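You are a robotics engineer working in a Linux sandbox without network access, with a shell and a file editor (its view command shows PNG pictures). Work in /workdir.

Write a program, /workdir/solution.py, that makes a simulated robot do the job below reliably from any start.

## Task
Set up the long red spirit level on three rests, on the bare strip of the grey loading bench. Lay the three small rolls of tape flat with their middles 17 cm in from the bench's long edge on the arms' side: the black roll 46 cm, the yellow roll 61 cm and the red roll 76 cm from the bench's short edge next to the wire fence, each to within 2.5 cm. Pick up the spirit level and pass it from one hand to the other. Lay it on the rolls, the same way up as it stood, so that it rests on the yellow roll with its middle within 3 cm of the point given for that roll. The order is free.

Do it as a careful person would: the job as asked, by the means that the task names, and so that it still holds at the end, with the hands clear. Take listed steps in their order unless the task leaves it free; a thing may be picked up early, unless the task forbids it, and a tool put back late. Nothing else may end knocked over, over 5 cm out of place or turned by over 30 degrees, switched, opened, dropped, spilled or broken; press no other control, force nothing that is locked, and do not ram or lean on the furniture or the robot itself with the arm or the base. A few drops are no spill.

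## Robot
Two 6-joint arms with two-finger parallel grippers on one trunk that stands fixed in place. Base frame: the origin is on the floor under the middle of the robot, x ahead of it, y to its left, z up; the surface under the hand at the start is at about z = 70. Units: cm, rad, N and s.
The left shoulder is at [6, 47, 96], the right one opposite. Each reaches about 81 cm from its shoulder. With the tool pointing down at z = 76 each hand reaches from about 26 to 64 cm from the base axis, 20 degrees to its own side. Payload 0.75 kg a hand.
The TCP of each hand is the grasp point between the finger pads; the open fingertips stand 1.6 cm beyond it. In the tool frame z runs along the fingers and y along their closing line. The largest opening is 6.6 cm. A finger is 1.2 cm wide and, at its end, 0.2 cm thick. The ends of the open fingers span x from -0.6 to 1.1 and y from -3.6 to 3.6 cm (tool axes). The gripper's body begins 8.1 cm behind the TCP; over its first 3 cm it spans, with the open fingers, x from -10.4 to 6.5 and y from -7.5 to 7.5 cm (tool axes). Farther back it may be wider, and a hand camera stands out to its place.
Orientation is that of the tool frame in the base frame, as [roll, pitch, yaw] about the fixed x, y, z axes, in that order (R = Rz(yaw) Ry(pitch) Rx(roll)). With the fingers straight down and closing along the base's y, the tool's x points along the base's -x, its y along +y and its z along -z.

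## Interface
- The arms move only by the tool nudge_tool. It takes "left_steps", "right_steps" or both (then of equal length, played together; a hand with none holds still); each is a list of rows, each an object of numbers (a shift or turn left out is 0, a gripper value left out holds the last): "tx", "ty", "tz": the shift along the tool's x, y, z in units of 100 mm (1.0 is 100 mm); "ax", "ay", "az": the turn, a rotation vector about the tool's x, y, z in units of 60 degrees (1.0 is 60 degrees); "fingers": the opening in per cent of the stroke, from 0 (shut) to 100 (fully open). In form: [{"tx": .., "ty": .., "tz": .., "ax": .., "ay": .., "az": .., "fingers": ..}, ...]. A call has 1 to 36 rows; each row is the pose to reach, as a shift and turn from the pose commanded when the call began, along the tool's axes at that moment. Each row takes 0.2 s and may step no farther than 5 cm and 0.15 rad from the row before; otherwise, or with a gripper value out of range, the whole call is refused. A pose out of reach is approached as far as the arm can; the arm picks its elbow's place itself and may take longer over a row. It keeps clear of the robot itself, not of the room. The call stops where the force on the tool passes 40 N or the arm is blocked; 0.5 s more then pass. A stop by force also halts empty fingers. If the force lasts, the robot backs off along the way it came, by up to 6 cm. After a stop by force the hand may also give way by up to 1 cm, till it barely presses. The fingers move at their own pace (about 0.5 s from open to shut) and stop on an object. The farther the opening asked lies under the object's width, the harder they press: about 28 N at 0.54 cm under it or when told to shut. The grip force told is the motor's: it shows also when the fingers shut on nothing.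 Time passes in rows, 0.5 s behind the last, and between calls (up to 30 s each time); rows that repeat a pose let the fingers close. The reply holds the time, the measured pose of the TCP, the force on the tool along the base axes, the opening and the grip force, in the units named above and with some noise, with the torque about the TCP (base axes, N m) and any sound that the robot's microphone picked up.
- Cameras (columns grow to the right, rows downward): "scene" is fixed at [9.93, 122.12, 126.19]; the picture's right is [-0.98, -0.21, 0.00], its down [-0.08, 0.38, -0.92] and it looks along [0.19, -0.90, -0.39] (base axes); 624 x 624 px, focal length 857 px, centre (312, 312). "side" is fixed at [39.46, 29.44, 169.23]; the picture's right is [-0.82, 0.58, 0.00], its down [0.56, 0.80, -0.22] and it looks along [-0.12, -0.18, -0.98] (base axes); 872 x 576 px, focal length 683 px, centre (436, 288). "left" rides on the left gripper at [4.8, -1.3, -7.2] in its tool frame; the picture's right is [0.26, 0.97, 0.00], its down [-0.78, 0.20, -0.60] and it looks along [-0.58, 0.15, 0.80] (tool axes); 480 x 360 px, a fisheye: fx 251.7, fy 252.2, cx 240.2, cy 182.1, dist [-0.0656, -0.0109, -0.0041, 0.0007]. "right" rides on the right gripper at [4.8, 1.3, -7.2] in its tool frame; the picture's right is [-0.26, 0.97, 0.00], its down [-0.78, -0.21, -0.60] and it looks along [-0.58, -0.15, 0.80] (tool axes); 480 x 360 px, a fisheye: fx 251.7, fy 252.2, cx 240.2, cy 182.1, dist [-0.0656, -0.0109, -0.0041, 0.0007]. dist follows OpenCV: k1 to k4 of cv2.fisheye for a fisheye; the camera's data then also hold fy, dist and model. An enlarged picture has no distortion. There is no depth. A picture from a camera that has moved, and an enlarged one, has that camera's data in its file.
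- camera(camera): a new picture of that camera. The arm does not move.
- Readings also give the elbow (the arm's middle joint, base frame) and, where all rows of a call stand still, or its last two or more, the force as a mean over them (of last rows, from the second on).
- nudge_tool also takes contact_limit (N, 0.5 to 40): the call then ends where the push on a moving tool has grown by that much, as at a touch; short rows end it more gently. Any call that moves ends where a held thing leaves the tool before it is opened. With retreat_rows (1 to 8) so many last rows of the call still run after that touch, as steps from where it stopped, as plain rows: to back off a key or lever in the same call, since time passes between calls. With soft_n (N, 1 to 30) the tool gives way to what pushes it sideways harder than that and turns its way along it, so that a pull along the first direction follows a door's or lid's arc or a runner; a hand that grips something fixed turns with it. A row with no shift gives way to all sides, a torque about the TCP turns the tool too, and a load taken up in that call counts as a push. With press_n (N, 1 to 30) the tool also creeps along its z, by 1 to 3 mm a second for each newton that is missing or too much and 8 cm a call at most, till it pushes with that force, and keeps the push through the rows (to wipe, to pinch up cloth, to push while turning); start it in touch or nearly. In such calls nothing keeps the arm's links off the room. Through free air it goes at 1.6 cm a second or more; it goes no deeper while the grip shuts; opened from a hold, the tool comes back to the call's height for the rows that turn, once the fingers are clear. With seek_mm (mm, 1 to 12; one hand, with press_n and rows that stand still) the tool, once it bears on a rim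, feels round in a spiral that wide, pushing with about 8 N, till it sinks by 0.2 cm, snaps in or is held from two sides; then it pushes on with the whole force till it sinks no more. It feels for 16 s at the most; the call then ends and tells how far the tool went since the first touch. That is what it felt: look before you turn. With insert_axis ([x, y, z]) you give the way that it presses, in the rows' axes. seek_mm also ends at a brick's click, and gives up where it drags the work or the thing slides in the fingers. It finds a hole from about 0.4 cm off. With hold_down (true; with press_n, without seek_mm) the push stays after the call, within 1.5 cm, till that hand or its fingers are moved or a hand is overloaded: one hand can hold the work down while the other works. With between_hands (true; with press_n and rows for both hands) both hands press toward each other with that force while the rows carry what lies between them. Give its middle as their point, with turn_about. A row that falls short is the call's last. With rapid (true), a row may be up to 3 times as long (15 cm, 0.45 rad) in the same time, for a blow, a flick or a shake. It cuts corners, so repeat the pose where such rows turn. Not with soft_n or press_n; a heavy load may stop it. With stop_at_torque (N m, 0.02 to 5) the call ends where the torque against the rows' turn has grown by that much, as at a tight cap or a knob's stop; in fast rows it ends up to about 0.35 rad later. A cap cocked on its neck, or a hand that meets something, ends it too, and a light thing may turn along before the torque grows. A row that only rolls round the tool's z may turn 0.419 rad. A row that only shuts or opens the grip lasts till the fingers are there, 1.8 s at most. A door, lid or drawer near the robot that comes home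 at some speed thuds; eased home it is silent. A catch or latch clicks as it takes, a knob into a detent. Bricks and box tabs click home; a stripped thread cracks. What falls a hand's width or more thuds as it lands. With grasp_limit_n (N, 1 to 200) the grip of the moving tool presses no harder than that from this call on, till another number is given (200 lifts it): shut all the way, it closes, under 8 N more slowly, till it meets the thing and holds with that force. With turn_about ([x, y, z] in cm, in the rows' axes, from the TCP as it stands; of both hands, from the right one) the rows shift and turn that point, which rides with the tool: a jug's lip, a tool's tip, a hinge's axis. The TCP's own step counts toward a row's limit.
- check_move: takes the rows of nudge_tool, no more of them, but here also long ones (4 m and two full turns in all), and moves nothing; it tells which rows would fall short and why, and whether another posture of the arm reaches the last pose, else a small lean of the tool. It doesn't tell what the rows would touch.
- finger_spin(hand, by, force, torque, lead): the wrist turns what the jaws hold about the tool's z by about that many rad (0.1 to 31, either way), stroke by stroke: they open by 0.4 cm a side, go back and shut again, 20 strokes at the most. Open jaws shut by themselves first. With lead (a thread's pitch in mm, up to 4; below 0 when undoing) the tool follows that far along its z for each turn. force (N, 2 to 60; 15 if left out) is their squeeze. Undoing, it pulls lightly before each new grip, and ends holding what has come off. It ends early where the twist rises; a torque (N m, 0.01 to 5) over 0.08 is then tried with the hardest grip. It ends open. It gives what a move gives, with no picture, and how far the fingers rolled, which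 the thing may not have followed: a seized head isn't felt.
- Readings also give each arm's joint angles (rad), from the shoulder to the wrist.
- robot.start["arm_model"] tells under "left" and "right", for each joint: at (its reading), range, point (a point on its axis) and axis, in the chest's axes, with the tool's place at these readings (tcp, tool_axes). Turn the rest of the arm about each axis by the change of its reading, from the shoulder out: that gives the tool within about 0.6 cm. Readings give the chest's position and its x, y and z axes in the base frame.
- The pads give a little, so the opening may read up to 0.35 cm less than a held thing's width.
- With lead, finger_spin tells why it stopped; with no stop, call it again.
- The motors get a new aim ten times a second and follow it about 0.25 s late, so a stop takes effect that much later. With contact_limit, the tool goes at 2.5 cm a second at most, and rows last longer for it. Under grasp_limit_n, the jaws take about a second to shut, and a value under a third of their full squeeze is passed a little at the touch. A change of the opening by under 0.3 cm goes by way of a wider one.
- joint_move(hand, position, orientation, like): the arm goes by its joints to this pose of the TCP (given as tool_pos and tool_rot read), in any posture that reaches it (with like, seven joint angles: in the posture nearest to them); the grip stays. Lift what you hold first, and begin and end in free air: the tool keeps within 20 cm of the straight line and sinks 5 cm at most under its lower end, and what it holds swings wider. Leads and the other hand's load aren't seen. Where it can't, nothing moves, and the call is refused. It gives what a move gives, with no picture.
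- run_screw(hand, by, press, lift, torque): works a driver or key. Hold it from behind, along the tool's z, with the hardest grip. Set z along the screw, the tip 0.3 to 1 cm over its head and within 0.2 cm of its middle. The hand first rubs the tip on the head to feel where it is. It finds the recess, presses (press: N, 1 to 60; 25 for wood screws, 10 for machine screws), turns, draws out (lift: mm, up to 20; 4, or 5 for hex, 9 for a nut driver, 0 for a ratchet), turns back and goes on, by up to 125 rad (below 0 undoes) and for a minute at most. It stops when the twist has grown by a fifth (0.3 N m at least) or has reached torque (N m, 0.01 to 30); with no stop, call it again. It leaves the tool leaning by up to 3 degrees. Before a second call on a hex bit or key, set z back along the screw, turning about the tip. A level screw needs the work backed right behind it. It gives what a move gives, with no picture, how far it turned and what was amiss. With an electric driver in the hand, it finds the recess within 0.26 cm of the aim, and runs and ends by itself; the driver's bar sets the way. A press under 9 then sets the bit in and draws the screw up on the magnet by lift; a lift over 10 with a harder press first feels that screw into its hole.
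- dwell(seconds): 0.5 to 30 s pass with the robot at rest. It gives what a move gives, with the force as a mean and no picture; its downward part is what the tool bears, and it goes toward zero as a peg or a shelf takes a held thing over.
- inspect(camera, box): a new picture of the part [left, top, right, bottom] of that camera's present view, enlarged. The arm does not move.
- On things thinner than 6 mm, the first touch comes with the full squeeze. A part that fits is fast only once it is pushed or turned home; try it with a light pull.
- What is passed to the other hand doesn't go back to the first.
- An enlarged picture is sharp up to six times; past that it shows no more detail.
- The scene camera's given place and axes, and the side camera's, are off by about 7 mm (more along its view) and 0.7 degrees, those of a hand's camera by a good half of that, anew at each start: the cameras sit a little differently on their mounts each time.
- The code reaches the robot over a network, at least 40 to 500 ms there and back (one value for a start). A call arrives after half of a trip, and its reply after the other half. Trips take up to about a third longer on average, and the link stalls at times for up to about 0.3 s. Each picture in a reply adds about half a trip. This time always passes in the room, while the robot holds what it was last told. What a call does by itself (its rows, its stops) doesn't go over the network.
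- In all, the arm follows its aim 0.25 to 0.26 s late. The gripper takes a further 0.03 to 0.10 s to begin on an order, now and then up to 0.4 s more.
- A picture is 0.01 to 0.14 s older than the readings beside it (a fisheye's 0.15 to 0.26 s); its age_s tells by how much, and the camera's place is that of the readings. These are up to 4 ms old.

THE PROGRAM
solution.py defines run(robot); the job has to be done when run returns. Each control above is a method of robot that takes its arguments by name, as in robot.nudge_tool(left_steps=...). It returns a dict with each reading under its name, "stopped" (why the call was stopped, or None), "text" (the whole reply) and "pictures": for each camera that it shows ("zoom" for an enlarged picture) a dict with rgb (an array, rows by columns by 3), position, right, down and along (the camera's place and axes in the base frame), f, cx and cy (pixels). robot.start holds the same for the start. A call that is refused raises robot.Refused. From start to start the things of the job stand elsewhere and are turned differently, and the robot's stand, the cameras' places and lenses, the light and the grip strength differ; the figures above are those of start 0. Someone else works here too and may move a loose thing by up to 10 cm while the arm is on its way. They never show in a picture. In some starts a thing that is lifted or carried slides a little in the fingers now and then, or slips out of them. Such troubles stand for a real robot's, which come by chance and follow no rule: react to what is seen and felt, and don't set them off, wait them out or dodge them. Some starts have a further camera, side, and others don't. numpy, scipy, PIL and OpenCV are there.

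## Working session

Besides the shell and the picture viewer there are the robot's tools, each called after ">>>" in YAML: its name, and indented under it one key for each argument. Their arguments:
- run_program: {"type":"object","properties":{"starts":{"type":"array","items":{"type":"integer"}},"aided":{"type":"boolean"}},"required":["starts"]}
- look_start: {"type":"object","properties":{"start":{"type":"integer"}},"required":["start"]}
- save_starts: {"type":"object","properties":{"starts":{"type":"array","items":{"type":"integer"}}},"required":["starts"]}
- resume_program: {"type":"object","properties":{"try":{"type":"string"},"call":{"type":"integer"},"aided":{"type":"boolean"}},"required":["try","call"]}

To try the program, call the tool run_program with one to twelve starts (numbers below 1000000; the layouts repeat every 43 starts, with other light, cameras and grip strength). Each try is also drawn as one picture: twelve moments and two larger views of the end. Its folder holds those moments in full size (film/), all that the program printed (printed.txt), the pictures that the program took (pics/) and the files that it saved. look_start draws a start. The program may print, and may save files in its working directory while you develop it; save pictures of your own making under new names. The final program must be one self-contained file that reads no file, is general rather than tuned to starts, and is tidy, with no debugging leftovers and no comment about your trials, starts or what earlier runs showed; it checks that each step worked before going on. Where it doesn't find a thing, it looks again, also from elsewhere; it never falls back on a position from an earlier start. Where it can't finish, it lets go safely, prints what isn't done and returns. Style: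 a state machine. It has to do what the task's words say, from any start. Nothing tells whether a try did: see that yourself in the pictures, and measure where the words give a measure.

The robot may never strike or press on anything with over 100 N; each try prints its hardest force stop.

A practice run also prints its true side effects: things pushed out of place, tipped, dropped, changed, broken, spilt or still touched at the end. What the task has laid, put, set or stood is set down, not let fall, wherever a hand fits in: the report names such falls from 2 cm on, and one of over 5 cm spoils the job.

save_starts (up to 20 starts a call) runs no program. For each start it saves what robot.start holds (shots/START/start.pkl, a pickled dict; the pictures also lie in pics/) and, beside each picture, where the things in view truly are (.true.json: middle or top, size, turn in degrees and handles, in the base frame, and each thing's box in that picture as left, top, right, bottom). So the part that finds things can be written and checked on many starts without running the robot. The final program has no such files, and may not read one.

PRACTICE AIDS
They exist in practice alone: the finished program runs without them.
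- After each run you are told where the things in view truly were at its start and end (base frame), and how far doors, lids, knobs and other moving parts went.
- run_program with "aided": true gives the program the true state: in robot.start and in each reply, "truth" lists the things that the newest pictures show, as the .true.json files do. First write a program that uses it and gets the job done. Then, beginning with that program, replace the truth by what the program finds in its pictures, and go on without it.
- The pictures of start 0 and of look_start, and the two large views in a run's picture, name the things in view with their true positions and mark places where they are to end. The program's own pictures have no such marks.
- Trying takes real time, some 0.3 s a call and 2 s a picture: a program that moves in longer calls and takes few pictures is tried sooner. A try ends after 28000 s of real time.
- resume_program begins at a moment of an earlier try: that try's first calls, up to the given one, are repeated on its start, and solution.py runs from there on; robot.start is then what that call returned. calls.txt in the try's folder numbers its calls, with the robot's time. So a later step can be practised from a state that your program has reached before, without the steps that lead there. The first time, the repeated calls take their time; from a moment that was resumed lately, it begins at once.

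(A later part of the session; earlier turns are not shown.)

```bash
cd /workdir && wc -l src/*.py && cat src/p1_head.py src/p2_vision.py
```

```text
  139 src/p1_head.py
  313 src/p2_vision.py
  232 src/p3_arm.py
  231 src/p4_scene.py
  280 src/p5_plan.py
  334 src/p6_job.py
 1529 total
"""Lay three rolls of tape in a row on the bench, pass the spirit level from hand to hand and rest it on them.

Units are cm and rad, in the robot's base frame. The hand cameras find the things and the bench's
edges, and the same pictures calibrate the arms' joint offsets. The job itself is a state machine (Job).
"""
import contextlib
import enum
import itertools
import math
from collections import namedtuple

import cv2
import numpy as np
from scipy.spatial import KDTree
from scipy.spatial.transform import Rotation

# The task's measures: from the bench's edge on the arms' side, and from its edge at the fence (to the right).
GOAL_INSET = 17.0
GOAL_ALONG = {"black": 46.0, "yellow": 61.0, "red": 76.0}
ROLLS, LEVEL = tuple(GOAL_ALONG), "level"

# Sizes of the things.
BENCH_TOP, BENCH_LENGTH, STRIP_DEPTH = 70.0, 122.0, 30.0
TRAY_TOP, CELLS_INSET, CELLS_TOP = 80.0, 34.5, 95.5
PLATE_FRONT, PLATE_TOP = 16.5, 83.0
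ROLL_RADIUS, ROLL_HOLE, ROLL_HEIGHT = 3.1, 1.7, 1.9
LEVEL_HALF = np.array([22.5, 1.1, 2.6])
LEVEL_RED, LEVEL_NOTCH = 21.65, 2.35

# The gripper. Finger points are (x, distance out from the pad, z) in the tool frame.
FULL_OPENING, TIP, WRIST = 6.6, 1.6, -20.0
HAND_BOXES = (([-3.0, -7.5, -11.0], [3.0, 7.5, -8.1]),  # the fingers' rail
              ([-11.5, -2.6, -15.0], [-3.0, 2.6, -8.8]),  # the bracket on its front
              ([3.0, -2.6, -9.5], [6.8, 2.6, -7.6]),  # the camera
              ([3.5, -2.6, -7.6], [5.8, 2.6, -6.2]),  # its lens
              ([-3.5, -3.5, -23.0], [3.5, 3.5, -11.0]))  # the wrist
FINGER_HULL = np.array([[x, y, z] for z, xs, ys in ((TIP, (-0.3, 0.85), (0.0, 0.3)), (-3.5, (-2.3, 2.4), (0.2, 2.4)),
                                                    (-8.0, (-3.0, 3.0), (0.3, 2.6))) for x in xs for y in ys])
FINGER_EDGES = (([-0.17, 0.0, TIP], [0.8, 0.0, TIP], [0.0, -1.0, 0.3]),
                ([-0.17, 0.0, TIP], [-1.04, 0.23, -0.9], [-1.0, -1.0, 0.0]),
                ([0.8, 0.22, TIP], [1.31, 1.29, -0.9], [1.0, 1.0, 0.5]))

UP = np.array([0.0, 0.0, 1.0])
Pose = namedtuple("Pose", "pos axes")


# ---------------------------------------------------------------- geometry

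def turn(vector):
    """The rotation matrix of a rotation vector."""
    return cv2.Rodrigues(np.asarray(vector, float))[0]


def turn_of(matrix):
    """The rotation vector of a rotation matrix."""
    return Rotation.from_matrix(matrix).as_rotvec()


def compose(outer, inner):
    return Pose(outer.pos + outer.axes @ inner.pos, outer.axes @ inner.axes)


def inverse(pose):
    return Pose(-pose.axes.T @ pose.pos, pose.axes.T)


def place(pose, points):
    """Points given in a pose's own frame, in the outer frame."""
    return np.asarray(points, float) @ pose.axes.T + pose.pos


def within(pose, points):
    """Points of the outer frame, in a pose's own frame."""
    return (np.asarray(points, float) - pose.pos) @ pose.axes


def shifted(pose, shift):
    return Pose(pose.pos + shift, pose.axes)


def backed(tool, distance):
    return shifted(tool, -distance * tool.axes[:, 2])


def blend(first, second, part):
    return Pose(first.pos + part * (second.pos - first.pos),
                first.axes @ turn(part * turn_of(first.axes.T @ second.axes)))


def flat_pose(x, y, z, yaw=0.0):
    return Pose(np.array([x, y, z], float), turn(yaw * UP))


def yaw_of(pose):
    return math.atan2(pose.axes[1, 0], pose.axes[0, 0])


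def tipped(pose, angle):
    """A pose turned about its own x."""
    return Pose(pose.pos, pose.axes @ turn([angle, 0.0, 0.0]))


def tip_of(pose):
    """How far a pose is turned about its own x, to the nearest quarter turn."""
    return round(math.atan2(pose.axes[2, 1], pose.axes[2, 2]) / (math.pi / 2)) * math.pi / 2


def effort(first, second):
    """The length of the way between two poses, with a turn counted like a shift."""
    return max(np.linalg.norm(second.pos - first.pos), 30.0 * np.linalg.norm(turn_of(first.axes.T @ second.axes)))


def tool_axes(heading, lean):
    """Fingers down, leaning forward toward a heading; the hand camera looks that way."""
    return turn(heading * UP) @ turn([0.0, -lean, 0.0]) @ np.diag([-1.0, 1.0, -1.0])


def unit(vectors):
    return vectors / np.maximum(np.linalg.norm(vectors, axis=-1, keepdims=True), 1e-9)


def apart(first, second):
    """Distance in the horizontal plane."""
    return float(np.hypot(first[0] - second[0], first[1] - second[1]))


def ramp(values, low, high):
    return np.clip((values - low) / (high - low), 0.0, 1.0)


def box_points(low, high, step):
    """A grid of points that fills a box."""
    lines = [np.linspace(a, b, max(2, round((b - a) / step) + 1)) for a, b in zip(low, high)]
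    return np.array(list(itertools.product(*lines)))


def finger_points(points, opening, side):
    return (np.asarray(points, float) + [0.0, opening / 2, 0.0]) * [1.0, side, 1.0]


# ---------------------------------------------------------------- pictures

Fit = namedtuple("Fit", "pose support count pixels")
ROLL_SUPPORT = {"black": 0.68, "yellow": 0.62, "red": 0.5}


def sample(image, pixels):
    pixels = np.asarray(pixels, np.float32)
    grid = pixels if pixels.ndim == 3 else pixels[None]
    values = cv2.remap(image, grid[..., 0], grid[..., 1], cv2.INTER_LINEAR)
    return values if pixels.ndim == 3 else values[0]


def flat_grid(xs, ys, z):
    return np.stack(np.broadcast_arrays(xs[:, None], ys[None, :], z), axis=-1)


class View:
    """A picture, its camera model and the best estimate of where the camera was (pose)."""

    def __init__(self, picture):
        left, _, right = np.linalg.svd(np.column_stack([picture["right"], picture["down"], picture["along"]]))
        self.read = self.pose = Pose(np.array(picture["position"], float), left @ right)
        self.focal = np.array([picture["f"], picture.get("fy", picture["f"])], float)
        self.centre = np.array([picture["cx"], picture["cy"]], float) - 0.5
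        self.fisheye = np.array(picture["dist"], float) if picture.get("model") == "fisheye" else None
        rgb = cv2.GaussianBlur(np.asarray(picture["rgb"], np.float32), (0, 0), 0.7)
        rows, columns = np.indices(rgb.shape[:2])
        self.free = np.zeros(rgb.shape[:2], np.float32)
        self.free[3:-3, 3:-3] = 1.0
        if self.fisheye is not None:
            self.free[np.hypot(columns - self.centre[0], rows - self.centre[1]) > 0.92 * self.focal[0]] = 0.0
        self.tone = rgb / self.bench_colour(rgb)
        red, green, blue = np.moveaxis(self.tone, 2, 0)
        self.pale = self.tone.min(axis=2)
        self.redness = (red - green) / (red + green + 0.1)
        self.yellowness = (np.minimum(red, green) - blue) / (np.minimum(red, green) + blue + 0.1)

    @property
    def plain(self):
        """The searched area without its red and yellow parts."""
        return self.free * (self.redness < 0.1) * (self.yellowness < 0.2)

    def bench_colour(self, rgb):
        """The colour of the bench, which is the palest large area at its height in front of the robot."""
        pixels = self.project(flat_grid(np.arange(25.0, 60.0), np.arange(-50.0, 50.0), BENCH_TOP)).reshape(-1, 2)
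        colours = sample(rgb, pixels)[sample(self.free, pixels) > 0.99]
        if len(colours) < 30:
            colours = rgb[self.free > 0]
        low, high = np.percentile(colours.min(axis=1), [65, 90])
        chosen = colours[(colours.min(axis=1) >= low) & (colours.min(axis=1) <= high)]
        return np.maximum(np.median(chosen, axis=0), 1.0)

    def to_pixels(self, local):
        """Pixels of points given in the camera's own frame."""
        radius = np.maximum(np.hypot(local[..., 0], local[..., 1]), 1e-9)
        angle = np.minimum(np.arctan2(radius, local[..., 2]), 1.45)
        if self.fisheye is None:
            spread = np.tan(angle)
        else:
            spread = angle * np.polyval(np.r_[self.fisheye[::-1], 1.0], angle ** 2)
        return local[..., :2] * (spread / radius)[..., None] * self.focal + self.centre

    def project(self, points):
        return self.to_pixels(within(self.pose, points))

    def rays(self, pixels):
        """Unit rays of pixels, in the camera's own frame."""
        offset = (pixels - self.centre) / self.focal
        spread = np.linalg.norm(offset, axis=-1)
        angle = np.arctan(spread)
        if self.fisheye is not None:
            for _ in range(12):
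                angle = spread / np.polyval(np.r_[self.fisheye[::-1], 1.0], angle ** 2)
        return np.column_stack([unit(offset) * np.sin(angle)[:, None], np.cos(angle)])

    def hide(self, corners, margin):
        """Takes the picture of a convex body out of the area that is searched."""
        points = np.vstack([np.linspace(a, b, 8) for a, b in itertools.combinations(corners, 2)])
        hull = cv2.convexHull(self.project(points).astype(np.int32))
        cv2.fillConvexPoly(self.free, hull, 0.0)
        cv2.polylines(self.free, [hull], True, 0.0, 2 * margin)

    def sees(self, points):
        return sample(self.free, self.project(points)) > 0.99


def straight_edge(start, end, outward, step):
    """Points of an outline, with the direction along it and the one out of the thing."""
    start, end = np.asarray(start, float), np.asarray(end, float)
    count = max(2, round(float(np.linalg.norm(end - start)) / step))
    points = start + (end - start) * ((np.arange(count) + 0.5) / count)[:, None]
    return np.stack(np.broadcast_arrays(points, unit(end - start), np.asarray(outward, float)))


def match_edges(view, image, outline, reach, least):
    """Looks across an outline for the steepest outward rise. Gives pixels, normals, and masks: seen, matched."""
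    points, along, outward = outline
    pixels = view.project(points)
    normals = unit(view.project(points + 0.02 * along) - pixels)[:, ::-1] * [1.0, -1.0]
    normals *= np.sign(np.sum((view.project(points + 0.02 * outward) - pixels) * normals, axis=1))[:, None]
    offsets = np.arange(-reach - 1.5, reach + 1.6, 0.5)
    track = pixels[:, None] + offsets[None, :, None] * normals[:, None]
    profile, free = sample(image, track), sample(view.free, track) > 0.99
    rise = (profile[:, 4:] - profile[:, :-4]) * (free[:, 4:] & free[:, :-4])
    best, index = np.clip(rise.argmax(axis=1), 1, rise.shape[1] - 2), np.arange(len(points))
    before, peak, after = rise[index, best - 1], rise[index, best], rise[index, best + 1]
    offset = offsets[2:-2][best] + 0.25 * (after - before) / np.maximum(2 * peak - before - after, 1e-6)
    middle = len(offsets) // 2
    seen = free[:, middle - 3:middle + 4].all(axis=1)
    matched = seen & (peak > least) & (np.minimum(before, after) > 0) & (peak >= np.maximum(before, after))
    return pixels + np.where(matched, offset, 0.0)[:, None] * normals, normals, seen, matched


def fit_outline(view, image, outline_of, start, freedom, reaches, least):
    """Moves a thing until its outline lies on the edges in the picture.

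    outline_of gives the outline in the thing's frame for an eye in that frame; freedom holds how far it may
    shift along, and turn about, its own axes. Support is the share of the visible outline that found an edge.
    """
    freedom = np.asarray(freedom, float)
    change = np.zeros(6)

    def moved(values):
        return compose(start, Pose((values * freedom)[:3], turn((values * freedom)[3:])))

    for reach in reaches:
        pose = moved(change)
        local = outline_of(within(pose, view.pose.pos))
        outline = place(pose, local[0]), local[1] @ pose.axes.T, local[2] @ pose.axes.T
        pixels, normals, seen, matched = match_edges(view, image, outline, reach, least)
        if matched.sum() < 5:
            return Fit(start, 0.0, 0, pixels[matched])
        points, pixels, normals = local[0][matched], pixels[matched], normals[matched]

        def misses(values):
            return np.sum((view.project(place(moved(values), points)) - pixels) * normals, axis=1)

        for _ in range(4):
            miss = misses(change)
            slopes = np.column_stack([(misses(change + 1e-3 * step) - miss) / 1e-3 for step in np.eye(6)])
            weighted = slopes / (1 + (miss / max(0.6, reach / 3)) ** 2)[:, None]
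            change -= np.linalg.solve(weighted.T @ slopes + np.eye(6), weighted.T @ miss + change)
    close = np.abs(misses(change)) < 1.2
    return Fit(moved(change), close.sum() / seen.sum(), int(close.sum()), pixels[close])


def find_fingers(view, tool, opening):
    """Where the fingertips show the tool to be, as a shift along its own axes; None where they don't show."""
    outline = np.concatenate([straight_edge(finger_points(a, opening, side), finger_points(b, opening, side),
                                            np.multiply(out, [1.0, side, 1.0]), 0.2)[:, 1:-1]
                              for side in (-1, 1) for a, b, out in FINGER_EDGES], axis=1)
    fit = fit_outline(view, view.tone[..., 1].copy(), lambda eye: outline, tool, [0.5, 0.5, 0.5, 0, 0, 0],
                      (24, 14, 7, 3, 2), 0.1)
    return within(tool, fit.pose.pos) if fit.support > 0.7 else None


def roll_outline(eye):
    angles = np.arange(48) * 2 * math.pi / 48
    outward = np.column_stack([np.cos(angles), np.sin(angles), 0 * angles])
    points = ROLL_RADIUS * outward
    points[outward @ eye < ROLL_RADIUS, 2] = ROLL_HEIGHT
    return np.stack([points, np.cross(UP, outward), outward])


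def ring_mean(values, free, inner, outer, step):
    """The mean of a map over a ring round each of its cells, and the share of that ring which is in view."""
    span = np.arange(-math.ceil(outer / step), math.ceil(outer / step) + 1) * step
    radius = np.hypot(span[:, None], span[None, :])
    kernel = ((radius >= inner) & (radius <= outer)).astype(np.float32)
    share = cv2.filter2D(free, -1, kernel / kernel.sum(), borderType=cv2.BORDER_CONSTANT)
    total = cv2.filter2D(values * free, -1, kernel / kernel.sum(), borderType=cv2.BORDER_CONSTANT)
    return total / np.maximum(share, 0.05), share


def find_roll(view, colour, area):
    """The roll of a colour, lying flat within (x, x, y, y): a Fit with the middle of its underside, or None."""
    step = 0.2
    xs, ys = np.arange(area[0] - 5, area[1] + 5, step), np.arange(area[2] - 5, area[3] + 5, step)
    pixels = view.project(flat_grid(xs, ys, BENCH_TOP + ROLL_HEIGHT))
    free = (sample(view.free, pixels) > 0.99).astype(np.float32)
    if colour == "black":
        tone = sample(view.tone, pixels)
        tape = ramp(-tone.max(axis=2), -0.75, -0.55) * ramp(-np.ptp(tone, axis=2), -0.2, -0.1)
        core = ramp(tone[..., 0] - tone[..., 2], 0.04, 0.16) * ramp(-sample(view.redness, pixels), -0.25, -0.15)
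        unlike = 1 - ring_mean(core, free, ROLL_HOLE, ROLL_HOLE + 0.35, step)[0]
    else:
        tape = (ramp(sample(view.redness, pixels), 0.15, 0.28) if colour == "red" else
                ramp(sample(view.yellowness, pixels), 0.15, 0.3) * ramp(sample(view.tone, pixels)[..., 0], 0.4, 0.7))
        unlike = ring_mean(tape, free, 0.0, ROLL_HOLE - 0.3, step)[0]
    body, share = ring_mean(tape, free, ROLL_HOLE + 0.55, ROLL_RADIUS - 0.15, step)
    around = ring_mean(tape, free, ROLL_RADIUS + 0.4, ROLL_RADIUS + 1.2, step)[0]
    score = (body - 0.8 * unlike - 0.6 * around) * ramp(share, 0.25, 0.6)
    for _ in range(3):
        row, column = np.unravel_index(score.argmax(), score.shape)
        if score[row, column] < 0.15:
            break
        guess = flat_pose(xs[row], ys[column], BENCH_TOP)
        size = view.focal[0] / np.linalg.norm(guess.pos - view.pose.pos)
        fit = fit_outline(view, view.pale, roll_outline, guess, [1, 1, 1, 0, 0, 0], (max(3.0, 0.7 * size), 3, 2), 0.06)
        if fit.support > ROLL_SUPPORT[colour] and fit.count >= 16 and np.linalg.norm(fit.pose.pos - guess.pos) < 3.0:
            return fit
        score[np.hypot(xs[:, None] - xs[row], ys[None, :] - ys[column]) < 2.0] = 0.0
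    return None


def level_outline(eye):
    """The outline of the level's red part; its x runs along it and its z through the vial."""
    edges, step = [], min(0.8, 0.05 * float(np.linalg.norm(eye)))
    facing = {(axis, sign): sign * eye[axis] > LEVEL_HALF[axis] for axis in (1, 2) for sign in (-1, 1)}
    for side, top, end in itertools.product((-1, 1), repeat=3):
        corner = LEVEL_HALF * [0, side, top]
        if facing[1, side] != facing[2, top]:
            near = LEVEL_NOTCH + 0.5 if top > 0 else 0.0
            edges.append(straight_edge(corner + [end * near, 0, 0], corner + [end * (LEVEL_RED - 0.5), 0, 0],
                                       [0, side, top], step))
    for (axis, sign), end in itertools.product([key for key in facing if facing[key]], (-1, 1)):
        middle = np.array([end * LEVEL_RED, 0.0, 0.0]) + sign * LEVEL_HALF[axis] * np.eye(3)[axis]
        half = 0.8 * LEVEL_HALF[3 - axis] * np.eye(3)[3 - axis]
        edges.append(straight_edge(middle - half, middle + half, [end, 0, 0], 0.5))
    if facing[2, 1] and abs(eye[0]) > LEVEL_NOTCH:
        rim = np.array([math.copysign(LEVEL_NOTCH, eye[0]), 0.0, LEVEL_HALF[2]])
        edges.append(straight_edge(rim - [0, 0.4, 0], rim + [0, 0.4, 0], [-rim[0], 0, 0], 0.3))
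    return np.concatenate(edges, axis=1) if edges else np.zeros((3, 1, 3))


def centre_level(view, guess, near):
    """Slides the level along its axis to where its ends and its vial show, else to a point. Gives a score too."""
    step = 0.3
    run = np.arange(-110.0, 110.0, step)
    body, vial = (place(guess, run[:, None] * [1.0, 0.0, 0.0] + height * UP) for height in (2.1, 1.4))
    red = np.sign(sample(view.redness, view.project(body)) - 0.22) * view.sees(body)
    green = (sample(view.yellowness * (view.redness < 0.02), view.project(vial)) > 0.3) * view.sees(vial)
    reach = np.abs(np.arange(-90, 91)) * step
    score = (np.convolve(red, (reach > LEVEL_NOTCH) * np.sign(LEVEL_RED - reach), "same")
             + 5.0 * np.convolve(green, np.maximum(1.0 - (reach / 3.0) ** 2, 0.0), "same")
             - 0.6 * np.abs(run - within(guess, near)[0]))
    return score.max(), shifted(guess, run[score.argmax()] * guess.axes[:, 0])


def fit_level(view, guess, freedom):
    """The level near a pose: a Fit, or None."""
    fit = fit_outline(view, -view.redness, level_outline, guess, freedom, (20, 10, 5), 0.05)
    fit = fit_outline(view, -view.redness, level_outline, centre_level(view, fit.pose, guess.pos)[1], freedom, (8, 4, 2), 0.05)
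    return fit if fit.support > 0.55 and fit.count >= 25 else None


def find_level(view, area, near, base, lying):
    """The level on a surface at the height base, standing or else lying on a side: a Fit, or None."""
    step = 0.3
    height, width = 2 * LEVEL_HALF[[1, 2] if lying else [2, 1]]
    xs, ys = np.arange(area[0], area[1], step), np.arange(area[2], area[3], step)
    red = ((view.redness > 0.22) * view.free).astype(np.float32)
    solid = np.logical_and.reduce([sample(red, view.project(flat_grid(xs, ys, base + part * height))) > 0.5
                                   for part in (0.1, 0.5, 0.9)])
    cells = flat_grid(xs, ys, base)[solid][:, :2]
    if len(cells) * step ** 2 < 6 * width:
        return None
    bands = []
    for yaw in np.radians(np.arange(0.0, 180.0, 1.0)):
        across = cells @ [-math.sin(yaw), math.cos(yaw)]
        counts = np.convolve(np.bincount(((across - across.min()) / step).astype(int)), np.ones(round(width / step)))
        bands.append((counts.max(), yaw, across.min() + (counts.argmax() + 1) * step - width / 2))
    _, yaw, across = max(bands)
    line = flat_pose(-across * math.sin(yaw), across * math.cos(yaw), base + height / 2, yaw)
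    tips = (-math.pi / 2, math.pi / 2) if lying else (0.0,)
    _, guess = max((centre_level(view, tipped(line, tip), near) for tip in tips), key=lambda option: option[0])
    return fit_level(view, guess, [1.0, 0.03, 1.5, 0.0, 0.1, 0.002] if lying else [1.0, 1.5, 0.03, 0.0, 0.002, 0.1])


def level_likeness(first, second, level):
    """How alike two pictures show the middle of the level that their own hand holds, from 0 to 1."""
    face = tipped(level, -tip_of(level))
    pixels = second.project(place(face, flat_grid(np.arange(-4.0, 4.0, 0.1), np.arange(-3.0, 3.0, 0.1), 1.5)))
    reds = [ramp(sample(view.redness, pixels), 0.08, 0.16) for view in (first, second)]
    return np.minimum(*reds).sum() / max(np.maximum(*reds).sum(), 1.0)


def bench_begins(view, edge, along, across):
    """How surely the bench begins at each point of a grid round an edge, which has the bench toward its y."""
    outer, inner = (view.project(place(edge, flat_grid(along, across + side, 0.0))) for side in (-0.5, 0.5))
    usable = (sample(view.plain, outer) > 0.99) & (sample(view.plain, inner) > 0.99)
    pale = sample(view.pale, inner)
    return usable * ramp(pale - sample(view.pale, outer), 0.04, 0.16) * ramp(pale, 0.6, 0.8)


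def find_bench_edge(view, edge, length, slack):
    """Pixels of one of the bench's edges, or None. The edge runs along the pose's x; the bench lies toward its y."""
    step = 0.25
    along, across = np.arange(1.0, length - 1.0, 0.5), np.arange(-slack - 0.5, slack + 0.6, step)
    rise = bench_begins(view, edge, along, across)
    rows, columns = np.nonzero(rise)
    if len(rows) < 20:
        return None
    lines = []
    for slope in np.arange(-1.0, 1.001, 0.025) * min(0.16, 0.02 * slack):
        offset = across[columns] - slope * along[rows]
        votes = np.convolve(np.bincount(((offset - offset.min()) / step).astype(int), rise[rows, columns]), [1, 2, 1], "same")
        lines.append((votes.max(), slope, offset.min() + (votes.argmax() + 0.5) * step))
    _, slope, offset = max(lines)
    guess = compose(edge, flat_pose(0.0, offset, 0.0, math.atan(slope)))
    outline = straight_edge([1.0, 0, 0], [length - 1.0, 0, 0], [0, -1, 0], 1.0)
    points = place(guess, outline[0])
    keep = np.linalg.norm(points - view.pose.pos, axis=1) < 50.0
    for side in (-0.8, 0.8):
        keep &= sample(view.plain, view.project(points + side * guess.axes[:, 1])) > 0.99
    keep &= sample(view.pale, view.project(points + 0.8 * guess.axes[:, 1])) > 0.65
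    if keep.sum() < 10:
        return None
    fit = fit_outline(view, -view.pale, lambda eye: outline[:, keep], guess, [0, 1.0, 0, 0, 0, 0.05], (4, 2), 0.05)
    return fit.pixels if fit.support > 0.5 and fit.count >= 10 else None
```

```bash
cd /workdir && cat src/p3_arm.py src/p4_scene.py
```

```text
# ---------------------------------------------------------------- arms

JOINTS = [0, 1, 3, 4, 5, 6]
# Friction and weight make a joint lag. By this much its command leads while it turns backward, and forward:
# in any posture, more for each cm that the hand is out from the shoulder, and more again with the level in hand.
LEAD = np.array([[-0.003, 0.002, -0.011, -0.003, -0.004, -0.003], [0.003, 0.01, 0.003, 0.003, 0.004, 0.003]])
LEAD_PER_CM = np.array([[0.0, -7.4e-4, 0.0, 0.0, 0.0, 0.0], [0.0, -1.4e-4, 0.0, 0.0, 0.0, 0.0]])
LOADED_LEAD_PER_CM = np.array([[0.0, -2.6e-4, -7e-5, 0.0, 0.0, 0.0], [0.0, -1.6e-4, -9e-5, 0.0, 0.0, 0.0]])
SAG_PER_CM = np.array([0.0, -2e-4, -7e-5, 0.0, 0.0, 0.0])  # the lead at the start, and after a stop
STRETCHED = 4.5  # with less reach to spare, friction under load reads as a force great enough to stop the arm
MAX_ROWS, MAX_ROW_SHIFT, MAX_ROW_TURN = 36, 4.7, 0.135


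class Trouble(Exception):
    """A step didn't work."""


class Overload(Trouble):
    """The robot stopped a move for the force on the tool."""


class Arm:
    """One arm: its kinematics, its last readings and the errors that the pictures showed in them."""

    def __init__(self, start, name):
        model, chest = start["arm_model"][name], np.array(start["chest position"], float)
        left, _, right = np.linalg.svd(np.array(model["tool_axes"], float).T)
        self.name, self.side = name, 1.0 if name == "left" else -1.0
        self.zero, self.limits = np.array(model["at"])[JOINTS], np.array(model["range"])[JOINTS]
        self.points, self.hinges = np.array(model["point"])[JOINTS] + chest, unit(np.array(model["axis"])[JOINTS])
        self.home = Pose(np.array(model["tcp"]) + chest, left @ right)
        self.errors = np.zeros(12)  # six joint offsets, the shift of the arm's foot, the turn of its camera
        self.finger_shifts = []
        self.loaded = False  # whether it bears the level
        self.read(start)
        self.command = self.resting_command()  # the commanded pose, as joint angles

    def read(self, reply):
        tool = Pose(np.array(reply[self.name + "_tool_pos"], float),
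                    Rotation.from_euler("xyz", reply[self.name + "_tool_rot"]).as_matrix())
        joints = np.array(reply[self.name + "_joint angles"], float)[JOINTS]
        refined = self.solve_chain(tool, joints)
        self.joints = joints if refined is None or np.abs(refined - joints).max() > 0.01 else refined
        self.opening = float(reply[self.name + "_width"])

    def chain(self, joints):
        """The tool's pose at these joint angles, and a point on each joint's axis and its direction."""
        link, points, hinges = Pose(np.zeros(3), np.eye(3)), [], []
        for point, hinge, angle in zip(self.points, self.hinges, joints - self.zero):
            points.append(place(link, point))
            hinges.append(link.axes @ hinge)
            rotation = turn(hinge * angle)
            link = compose(link, Pose(point - rotation @ point, rotation))
        return compose(link, self.home), np.array(points), np.array(hinges)

    def solve_chain(self, goal, joints):
        lever = 20.0
        for _ in range(30):
            tool, points, hinges = self.chain(joints)
            miss = np.r_[goal.pos - tool.pos, lever * turn_of(goal.axes @ tool.axes.T)]
            if np.linalg.norm(miss) < 0.005:
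                return joints
            slopes = np.vstack([np.cross(hinges, tool.pos - points).T, lever * hinges.T])
            step = np.linalg.solve(slopes.T @ slopes + 0.3 * np.eye(6), slopes.T @ miss)
            joints = np.clip(joints + step * min(1.0, 0.5 / np.abs(step).max()), *self.limits.T)
        return None

    def solve(self, goal, seed):
        """The joint readings at which the tool truly is at a pose, or None."""
        joints = self.solve_chain(shifted(goal, -self.errors[6:9]), seed + self.errors[:6])
        return None if joints is None else joints - self.errors[:6]

    def solve_near(self, goal, seed):
        """The joint readings for a pose, or for one a little nearer to the shoulder if that is out of reach."""
        inward = unit((self.points[1] - goal.pos) * [1.0, 1.0, 0.0])
        for distance in (0.0, 0.5, 1.0, 2.0):
            joints = self.solve(shifted(goal, distance * inward), seed)
            if joints is not None:
                return joints
        raise Trouble(f"the {self.name} hand can't reach its way")

    def tool_at(self, joints):
        return shifted(self.chain(joints + self.errors[:6])[0], self.errors[6:9])

    @property
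    def tool(self):
        """Where the tool truly is."""
        return self.tool_at(self.joints)

    def camera(self, joints, mount):
        """The camera's true pose, and its shift and turn for each of the errors."""
        tool, points, hinges = self.chain(joints + self.errors[:6])
        tip, rotation = TIP * UP, turn(self.errors[9:])
        shift = np.median(self.finger_shifts, axis=0) if self.finger_shifts else np.zeros(3)
        pose = compose(tool, Pose(tip + rotation @ (mount.pos - shift - tip), rotation @ mount.axes))
        turns = np.vstack([hinges, np.zeros((3, 3)), tool.axes.T])
        shifts = np.vstack([np.cross(hinges, pose.pos - points), np.eye(3),
                            np.cross(tool.axes.T, pose.pos - place(tool, tip))])
        return shifted(pose, self.errors[6:9]), shifts, turns

    def spare_reach(self, goal):
        """How much farther the arm could stretch from a pose."""
        span = np.linalg.norm(self.points[2] - self.points[1]) + np.linalg.norm(self.points[4] - self.points[2])
        return span - np.linalg.norm(place(goal, WRIST * UP) - self.points[1]) - 1.2

    def posture(self, goal):
        """Joint readings for a pose with the elbow up and room to move in every joint, or None."""
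        if self.spare_reach(goal) < 0.0:
            return None
        joints = self.solve(goal, self.zero)
        if joints is None or joints[4] < 0.3 or np.min(np.abs(joints[:, None] - self.limits)) < 0.04:
            return None
        return joints

    def reach(self, joints):
        return apart(self.chain(joints)[0].pos, self.points[1])

    def leads(self, joints, load):
        return LEAD + self.reach(joints) * (LEAD_PER_CM + load * LOADED_LEAD_PER_CM)

    def resting_command(self):
        return self.joints + self.reach(self.joints) * SAG_PER_CM

    def idle_command(self):
        """The command under which the arm neither moves nor presses, also when its load comes or goes."""
        return self.joints + self.leads(self.joints, 0.5 * self.loaded).mean(axis=0)

    def commands(self, waypoints, speed, press=False):
        """Commands that lead the tool through the waypoints in straight lines. With press, any excess lead is kept."""
        poses, last = [], self.tool
        for goal in waypoints:
            spare = min(self.spare_reach(last), self.spare_reach(goal)) if self.loaded else math.inf
            pace = min(speed, 1.2 + 3.0 * max(spare - STRETCHED + 1.5, 0.0))
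            count = max(1, math.ceil(effort(last, goal) / (0.2 * pace)))
            poses += [blend(last, goal, (index + 1) / count) for index in range(count)]
            last = goal
        if len(poses) > 1:
            poses.insert(-1, blend(poses[-2], poses[-1], 0.67))
        joints, lead = self.joints, np.clip(self.command - self.joints, *self.leads(self.joints, self.loaded))
        excess, commands = press * (self.command - joints - lead), []
        for pose in poses:
            reached = self.solve_near(pose, joints)
            joints, lead = reached, np.clip(lead + 8.0 * (reached - joints), *self.leads(reached, self.loaded))
            commands.append(joints + lead + excess)
        return commands

    def thickened(self, commands):
        """Some commands, with more put in wherever a step is too long for one row."""
        result = []
        for before, after in zip([self.command] + commands, commands):
            step = compose(inverse(self.chain(before)[0]), self.chain(after)[0])
            parts = max(np.linalg.norm(step.pos) / MAX_ROW_SHIFT, np.linalg.norm(turn_of(step.axes)) / MAX_ROW_TURN, 1.0)
            result += list(np.linspace(before, after, math.ceil(parts) + 1)[1:])
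        return result

    def row(self, command, opening):
        step = compose(inverse(self.chain(self.command)[0]), self.chain(command)[0])
        values = np.r_[step.pos / 10.0, turn_of(step.axes) / math.radians(60.0)]
        row = dict(zip(("tx", "ty", "tz", "ax", "ay", "az"), values.tolist()))
        if opening is not None:
            row["fingers"] = float(np.clip(100.0 * opening / FULL_OPENING, 0.0, 100.0))
        return row


class Body:
    """The robot's two arms and its cameras."""

    def __init__(self, robot):
        self.robot = robot
        self.left, self.right = self.arms = [Arm(robot.start, name) for name in ("left", "right")]

    def other(self, arm):
        return self.left if arm is self.right else self.right

    def call(self, control, **arguments):
        try:
            reply = getattr(self.robot, control)(**arguments)
        except self.robot.Refused as refusal:
            raise Trouble(f"{control} was refused: {refusal}") from refusal
        if "left_tool_pos" in reply:
            for arm in self.arms:
                arm.read(reply)
        return reply

    def nudge(self, commands, openings):
        """Plays one command and opening per row. Raises Trouble where the robot stops."""
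        rows = {arm.name + "_steps": list(map(arm.row, commands[arm], openings)) for arm in commands}
        stopped = self.call("nudge_tool", **rows)["stopped"]
        for arm in commands:
            arm.command = arm.resting_command() if stopped else commands[arm][-1]
        if stopped:
            raise (Overload if "force" in stopped else Trouble)(stopped)

    def play(self, plans, opening=None):
        """Plays each arm's commands side by side, and holds the last for one more row."""
        plans = {arm: arm.thickened(plan) for arm, plan in plans.items()}
        count = max(map(len, plans.values())) + 1
        plans = {arm: plan + plan[-1:] * (count - len(plan)) for arm, plan in plans.items()}
        for first in range(0, count, MAX_ROWS):
            self.nudge({arm: plan[first:first + MAX_ROWS] for arm, plan in plans.items()}, [opening] * MAX_ROWS)

    def move(self, arm, waypoints, speed, opening=None, press=False):
        """Leads an arm through waypoints at a speed in cm/s. Near full stretch friction alone may stop it; it then goes on."""
        for tries_left in (2, 1, 0):
            legs = list(zip([arm.tool] + waypoints, waypoints))
            try:
                return self.play({arm: arm.commands(waypoints, speed, press)}, opening)
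            except Overload:
                if not tries_left or press or arm.spare_reach(arm.tool) > STRETCHED + 1.0:
                    raise
            waypoints = waypoints[np.argmin([effort(a, arm.tool) + effort(arm.tool, b) - effort(a, b) for a, b in legs]):]

    def settle(self, arm, goal, tolerance):
        """Takes up what is left of the way to a pose, without pressing hard. Gives the distance that remains."""
        misses = [np.linalg.norm(arm.tool.pos - goal.pos)]
        with contextlib.suppress(Overload):
            while misses[-1] > tolerance and len(misses) < 5 and sum(misses[1:]) < 1.2:
                self.move(arm, [goal], 5.0, press=True)
                misses.append(np.linalg.norm(arm.tool.pos - goal.pos))
        return np.linalg.norm(arm.tool.pos - goal.pos)

    def relax(self, arm):
        self.play({arm: [arm.idle_command()]})

    def fingers(self, arm, *openings):
        """Moves the fingers through some openings, with the arm at rest."""
        self.nudge({arm: [arm.command] * (len(openings) + 1)}, openings + openings[-1:])

    def picture(self, camera):
        self.call("dwell", seconds=0.5)
        return View(self.call("camera", camera=camera)["pictures"][camera])


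# ---------------------------------------------------------------- what the pictures show

ERROR_SPREAD = np.array([0.03, 0.02, 0.02, 0.07, 0.05, 0.07, 0.4, 0.4, 0.5, 0.007, 0.007, 0.007])
LEVEL_CORNERS = box_points(-LEVEL_HALF, LEVEL_HALF, 100.0)
ROLL_POINTS = roll_outline(np.zeros(3))[0, ::3] * [1.0, 1.0, 0.0]
CLOTH_GRID = flat_grid(np.arange(20.0, 70.0, 0.7), np.arange(-70.0, 70.0, 0.7), BENCH_TOP + ROLL_HEIGHT).reshape(-1, 3)
# The bench's long edge, its end at the fence and its other end, seen from its corner at the fence, with their lengths.
EDGES = ((flat_pose(0.0, BENCH_LENGTH, 0.0, -math.pi / 2), BENCH_LENGTH), (flat_pose(0.0, 0.0, 0.0), STRIP_DEPTH),
         (flat_pose(STRIP_DEPTH, BENCH_LENGTH, 0.0, math.pi), STRIP_DEPTH))


class Shot:
    """A picture from a hand camera, and what was measured in it."""

    def __init__(self, arm, view):
        self.arm, self.view, self.joints = arm, view, arm.joints
        self.mount = compose(inverse(arm.chain(arm.joints)[0]), view.read)
        self.unhidden = view.free
        self.marks = {}  # number of a roll's resting place: the vector from the camera to it
        self.edges = {}  # number of one of the bench's edges: rays along it
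        self.level = None

    def camera(self):
        return self.arm.camera(self.joints, self.mount)

    def on_bench(self, local):
        """Where a line of sight meets the bench."""
        camera = self.camera()[0]
        sight = camera.axes @ local
        return (camera.pos + sight * (BENCH_TOP - camera.pos[2]) / sight[2])[:2]


class Scene:
    """The bench and the things on it. Each new picture also refines the errors of the arms' readings."""

    def __init__(self, body):
        self.body = body
        self.bench = flat_pose(30.0, -BENCH_LENGTH / 2, BENCH_TOP)  # its corner at the fence; a first guess
        self.slack = 15.0  # how far from that its edges are looked for
        self.shots = []
        self.marks = []  # places where a roll has been seen at rest
        self.mark_of = {}
        self.level = None
        self.level_rests = [(BENCH_TOP, False)]  # the ways it may rest: (height of its underside, on a side)
        self.last_known = {}  # thing: its pose when track of it was lost
        self.cloth = np.zeros(len(CLOTH_GRID), bool)

    def pose(self, thing):
        """Where a thing is, or None."""
        if thing == LEVEL:
            return self.level
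        return flat_pose(*self.marks[self.mark_of[thing]], BENCH_TOP) if thing in self.mark_of else None

    def pose_in(self, shot, thing):
        """Where one picture alone puts a thing, or None."""
        if thing == LEVEL:
            return shot.level
        local = shot.marks.get(self.mark_of.get(thing))
        return None if local is None else flat_pose(*shot.on_bench(local), BENCH_TOP)

    def goal(self, thing):
        if thing == LEVEL:
            return compose(self.goal("yellow"), flat_pose(0.0, 0.0, ROLL_HEIGHT + LEVEL_HALF[2], math.pi / 2))
        return compose(self.bench, flat_pose(GOAL_INSET, GOAL_ALONG[thing], 0.0))

    def forget(self, thing, near):
        """A thing has to be seen anew; it is expected near a pose."""
        self.last_known[thing] = near
        self.mark_of.pop(thing, None)
        if thing == LEVEL:
            self.level = None

    def rolls_under(self, level):
        poses = {colour: self.pose(colour) or self.last_known.get(colour) for colour in ROLLS}
        return [colour for colour, pose in poses.items() if pose is not None
                and np.all(np.abs(within(tipped(level, -tip_of(level)), pose.pos)[:2]) < [LEVEL_HALF[0], ROLL_RADIUS - 0.6])]

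    def off_the_edge(self, pose):
        """A pose, drawn in a little if it is close to the bench's long edge."""
        return shifted(pose, np.clip(3.0 - within(self.bench, pose.pos)[0], 0.0, 1.3) * self.bench.axes[:, 0])

    def area(self):
        corners = place(self.bench, [[x, y, 0] for x in (0, STRIP_DEPTH) for y in (0, BENCH_LENGTH)])
        low, high = corners.min(axis=0) - self.slack, corners.max(axis=0) + self.slack
        return low[0], high[0], low[1], high[1]

    def shoot(self, arm):
        """Takes a picture with a hand's camera, and leaves the fingers of both hands out of it."""
        view = self.body.picture(arm.name)
        shot = Shot(arm, view)
        shift = find_fingers(view, arm.chain(arm.joints)[0], arm.opening) if arm.opening > FULL_OPENING - 0.3 else None
        if shift is not None:
            arm.finger_shifts.append(shift)
        view.pose = shot.camera()[0]
        for hand, side in itertools.product(self.body.arms, (-1, 1)):
            corners = place(hand.tool, finger_points(FINGER_HULL, hand.opening, side))
            if hand is arm or within(view.pose, corners)[:, 2].min() > 3.0:
                view.hide(corners, 4 if arm.finger_shifts else 14)
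        return shot

    def measure(self, shot):
        """Finds the level, the bench's edges, the rolls and the cloth in a picture."""
        view = shot.view
        view.pose, view.free = shot.camera()[0], shot.unhidden.copy()
        shot.marks, shot.edges = {}, {}
        self.measure_level(shot)
        if self.level is not None:
            view.hide(place(self.level, LEVEL_CORNERS), 2)
        for index, (edge, length) in enumerate(EDGES if self.slack < 5.0 else EDGES[:1]):
            pixels = find_bench_edge(view, compose(self.bench, edge), length, min(self.slack, 2.0) if index else self.slack)
            if pixels is not None:
                shot.edges[index] = view.rays(pixels)
        for colour in ROLLS:
            self.measure_roll(shot, colour)
        seen = view.sees(CLOTH_GRID) & (np.linalg.norm(CLOTH_GRID - view.pose.pos, axis=1) < 35.0)
        self.cloth[seen] = sample(view.yellowness, view.project(CLOTH_GRID))[seen] > 0.4
        if self.pose("yellow"):
            self.cloth[np.linalg.norm(CLOTH_GRID - self.pose("yellow").pos, axis=1) < 2 * ROLL_RADIUS] = False
        if shot not in self.shots:
            self.shots.append(shot)

    def measure_level(self, shot):
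        known = self.level or self.last_known.get(LEVEL) or self.goal(LEVEL)
        options = []
        for base, lying in self.level_rests:
            fit = find_level(shot.view, self.area(), known.pos, base, lying)
            if fit and (len(self.level_rests) == 1 or bool(self.rolls_under(fit.pose)) == (base > BENCH_TOP)):
                as_before = abs(fit.pose.pos[2] - known.pos[2]) < 0.7 and tip_of(fit.pose) == tip_of(known)
                options.append((fit.support + 0.15 * as_before, fit))
        fit = max(options, key=lambda option: option[0])[1] if options else None
        shot.level = fit.pose if fit else None
        if fit and (self.level is None or fit.count >= 40 or (fit.support > 0.8 and effort(fit.pose, known) > 2.5)):
            self.level = fit.pose

    def measure_roll(self, shot, colour):
        view, known = shot.view, self.pose(colour)
        fit = find_roll(view, colour, self.area())
        if fit is None:
            if known and np.linalg.norm(known.pos - view.pose.pos) < 30.0 and view.sees(place(known, ROLL_POINTS)).all():
                self.forget(colour, known)
            return
        local = within(view.pose, fit.pose.pos)
        distance, spot = np.linalg.norm(local), shot.on_bench(local)
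        if distance < 50.0:
            if known is None or apart(known.pos, spot) > 0.015 * distance + 0.35 * self.slack:
                self.mark_of[colour] = len(self.marks)
                self.marks.append(spot)
            shot.marks[self.mark_of[colour]] = local

    def equations(self, shot, size):
        """How far a picture's measurements miss, and how that changes with each unknown, both in spreads."""
        camera, shifts, turns = shot.camera()
        first = 12 * self.body.arms.index(shot.arm)

        def block(weights, sights, targets):
            slopes = np.zeros((len(weights), size))
            slopes[:, first:first + 12] = weights @ shifts.T + np.cross(sights, weights) @ turns.T
            return np.sum(weights * (camera.pos + sights - targets), axis=1), slopes

        for mark, local in shot.marks.items():
            sight = camera.axes @ local
            distance, aside = np.linalg.norm(sight), unit(np.cross(sight, [0.0, 1.0, 0.0]))
            spreads = [0.06 + 0.003 * distance] * 2 + [0.1 + 0.0007 * distance ** 2]
            weights = np.array([aside, np.cross(unit(sight), aside), unit(sight)]) / np.array(spreads)[:, None]
            misses, slopes = block(weights, sight, np.r_[self.marks[mark], BENCH_TOP])
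            slopes[:, 27 + 2 * mark:29 + 2 * mark] = -weights[:, :2]
            yield misses, slopes
        for index, local in shot.edges.items():
            edge, rays = compose(self.bench, EDGES[index][0]), local @ camera.axes.T
            sights = rays * ((BENCH_TOP - camera.pos[2]) / rays[:, 2])[:, None]
            weights = edge.axes[:, 1] - np.outer(rays @ edge.axes[:, 1] / rays[:, 2], UP)
            spreads = (0.06 + 0.003 * np.linalg.norm(sights, axis=1)) * math.sqrt(len(rays) / 4)
            weights /= (np.linalg.norm(weights, axis=1) * spreads)[:, None]
            misses, slopes = block(weights, sights, edge.pos)
            slopes[:, 24:26] = -weights[:, :2]
            slopes[:, 26] = -np.cross(camera.pos + sights - self.bench.pos, weights)[:, 2]
            yield misses, slopes

    def adjust(self, tolerances=(4.0, 2.0, 2.0)):
        """Fits the arms' errors, the bench and the rolls' places to all pictures, with little weight on outliers."""
        size = 27 + 2 * len(self.marks)
        spread = np.r_[ERROR_SPREAD, ERROR_SPREAD, 20.0, 20.0, 0.1, np.full(size - 27, 20.0)]
        for tolerance in tolerances:
            normal = np.diag(1 / spread ** 2)
            pull = np.r_[self.body.left.errors, self.body.right.errors, np.zeros(size - 24)] / spread ** 2
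            for shot in self.shots:
                for misses, slopes in self.equations(shot, size):
                    weight = 1 / (1 + np.sum(misses ** 2) / tolerance ** 2)
                    normal += weight * slopes.T @ slopes
                    pull += weight * slopes.T @ misses
            step = -np.linalg.solve(normal, pull)
            for index, arm in enumerate(self.body.arms):
                arm.errors = arm.errors + step[12 * index:12 * index + 12]
            self.bench = flat_pose(*(self.bench.pos[:2] + step[24:26]), BENCH_TOP, yaw_of(self.bench) + step[26])
            self.marks = [mark + change for mark, change in zip(self.marks, step[27:].reshape(-1, 2))]

    def find_ends(self):
        """Slides the bench lengthwise to where all pictures together show its two ends.

        A line on the floor or the fence may pass for an end from one place, but not from all.
        """
        shifts = np.arange(-15.0, 15.1, 0.25)
        votes = np.zeros(len(shifts))
        for shot, (index, sign) in itertools.product(self.shots, ((1, 1.0), (2, -1.0))):
            shot.view.pose = shot.camera()[0]
            rise = bench_begins(shot.view, compose(self.bench, EDGES[index][0]), np.arange(1.0, STRIP_DEPTH - 1.0), sign * shifts)
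            votes += np.convolve(np.minimum(rise.sum(axis=0), 10.0), np.bartlett(11), "same")
        self.bench = compose(self.bench, flat_pose(0.0, shifts[votes.argmax()], 0.0))

    def calibrate(self, shots):
        """Works out a set of first pictures: roughly, and then again with the errors known."""
        for self.slack, tolerances in ((15.0, (200.0, 60.0, 20.0, 8.0, 4.0, 2.0)), (4.0, (8.0, 4.0, 2.0)), (1.5, (4.0, 2.0))):
            self.marks, self.mark_of = [], {}
            for shot in shots:
                self.measure(shot)
            self.adjust(tolerances)
            if self.slack > 5.0:
                self.find_ends()

    def look(self, arm):
        shot = self.shoot(arm)
        self.measure(shot)
        self.adjust()
        return shot

    def follow_level(self, arm, guess):
        """Where a hand's camera shows the level that the other one holds; None if not near the guess."""
        fit = fit_level(self.shoot(arm).view, guess, [1.0, 0.5, 0.3, 0.03, 0.03, 0.03])
        return fit.pose if fit and np.linalg.norm(fit.pose.pos - guess.pos) < 3.0 else None
```

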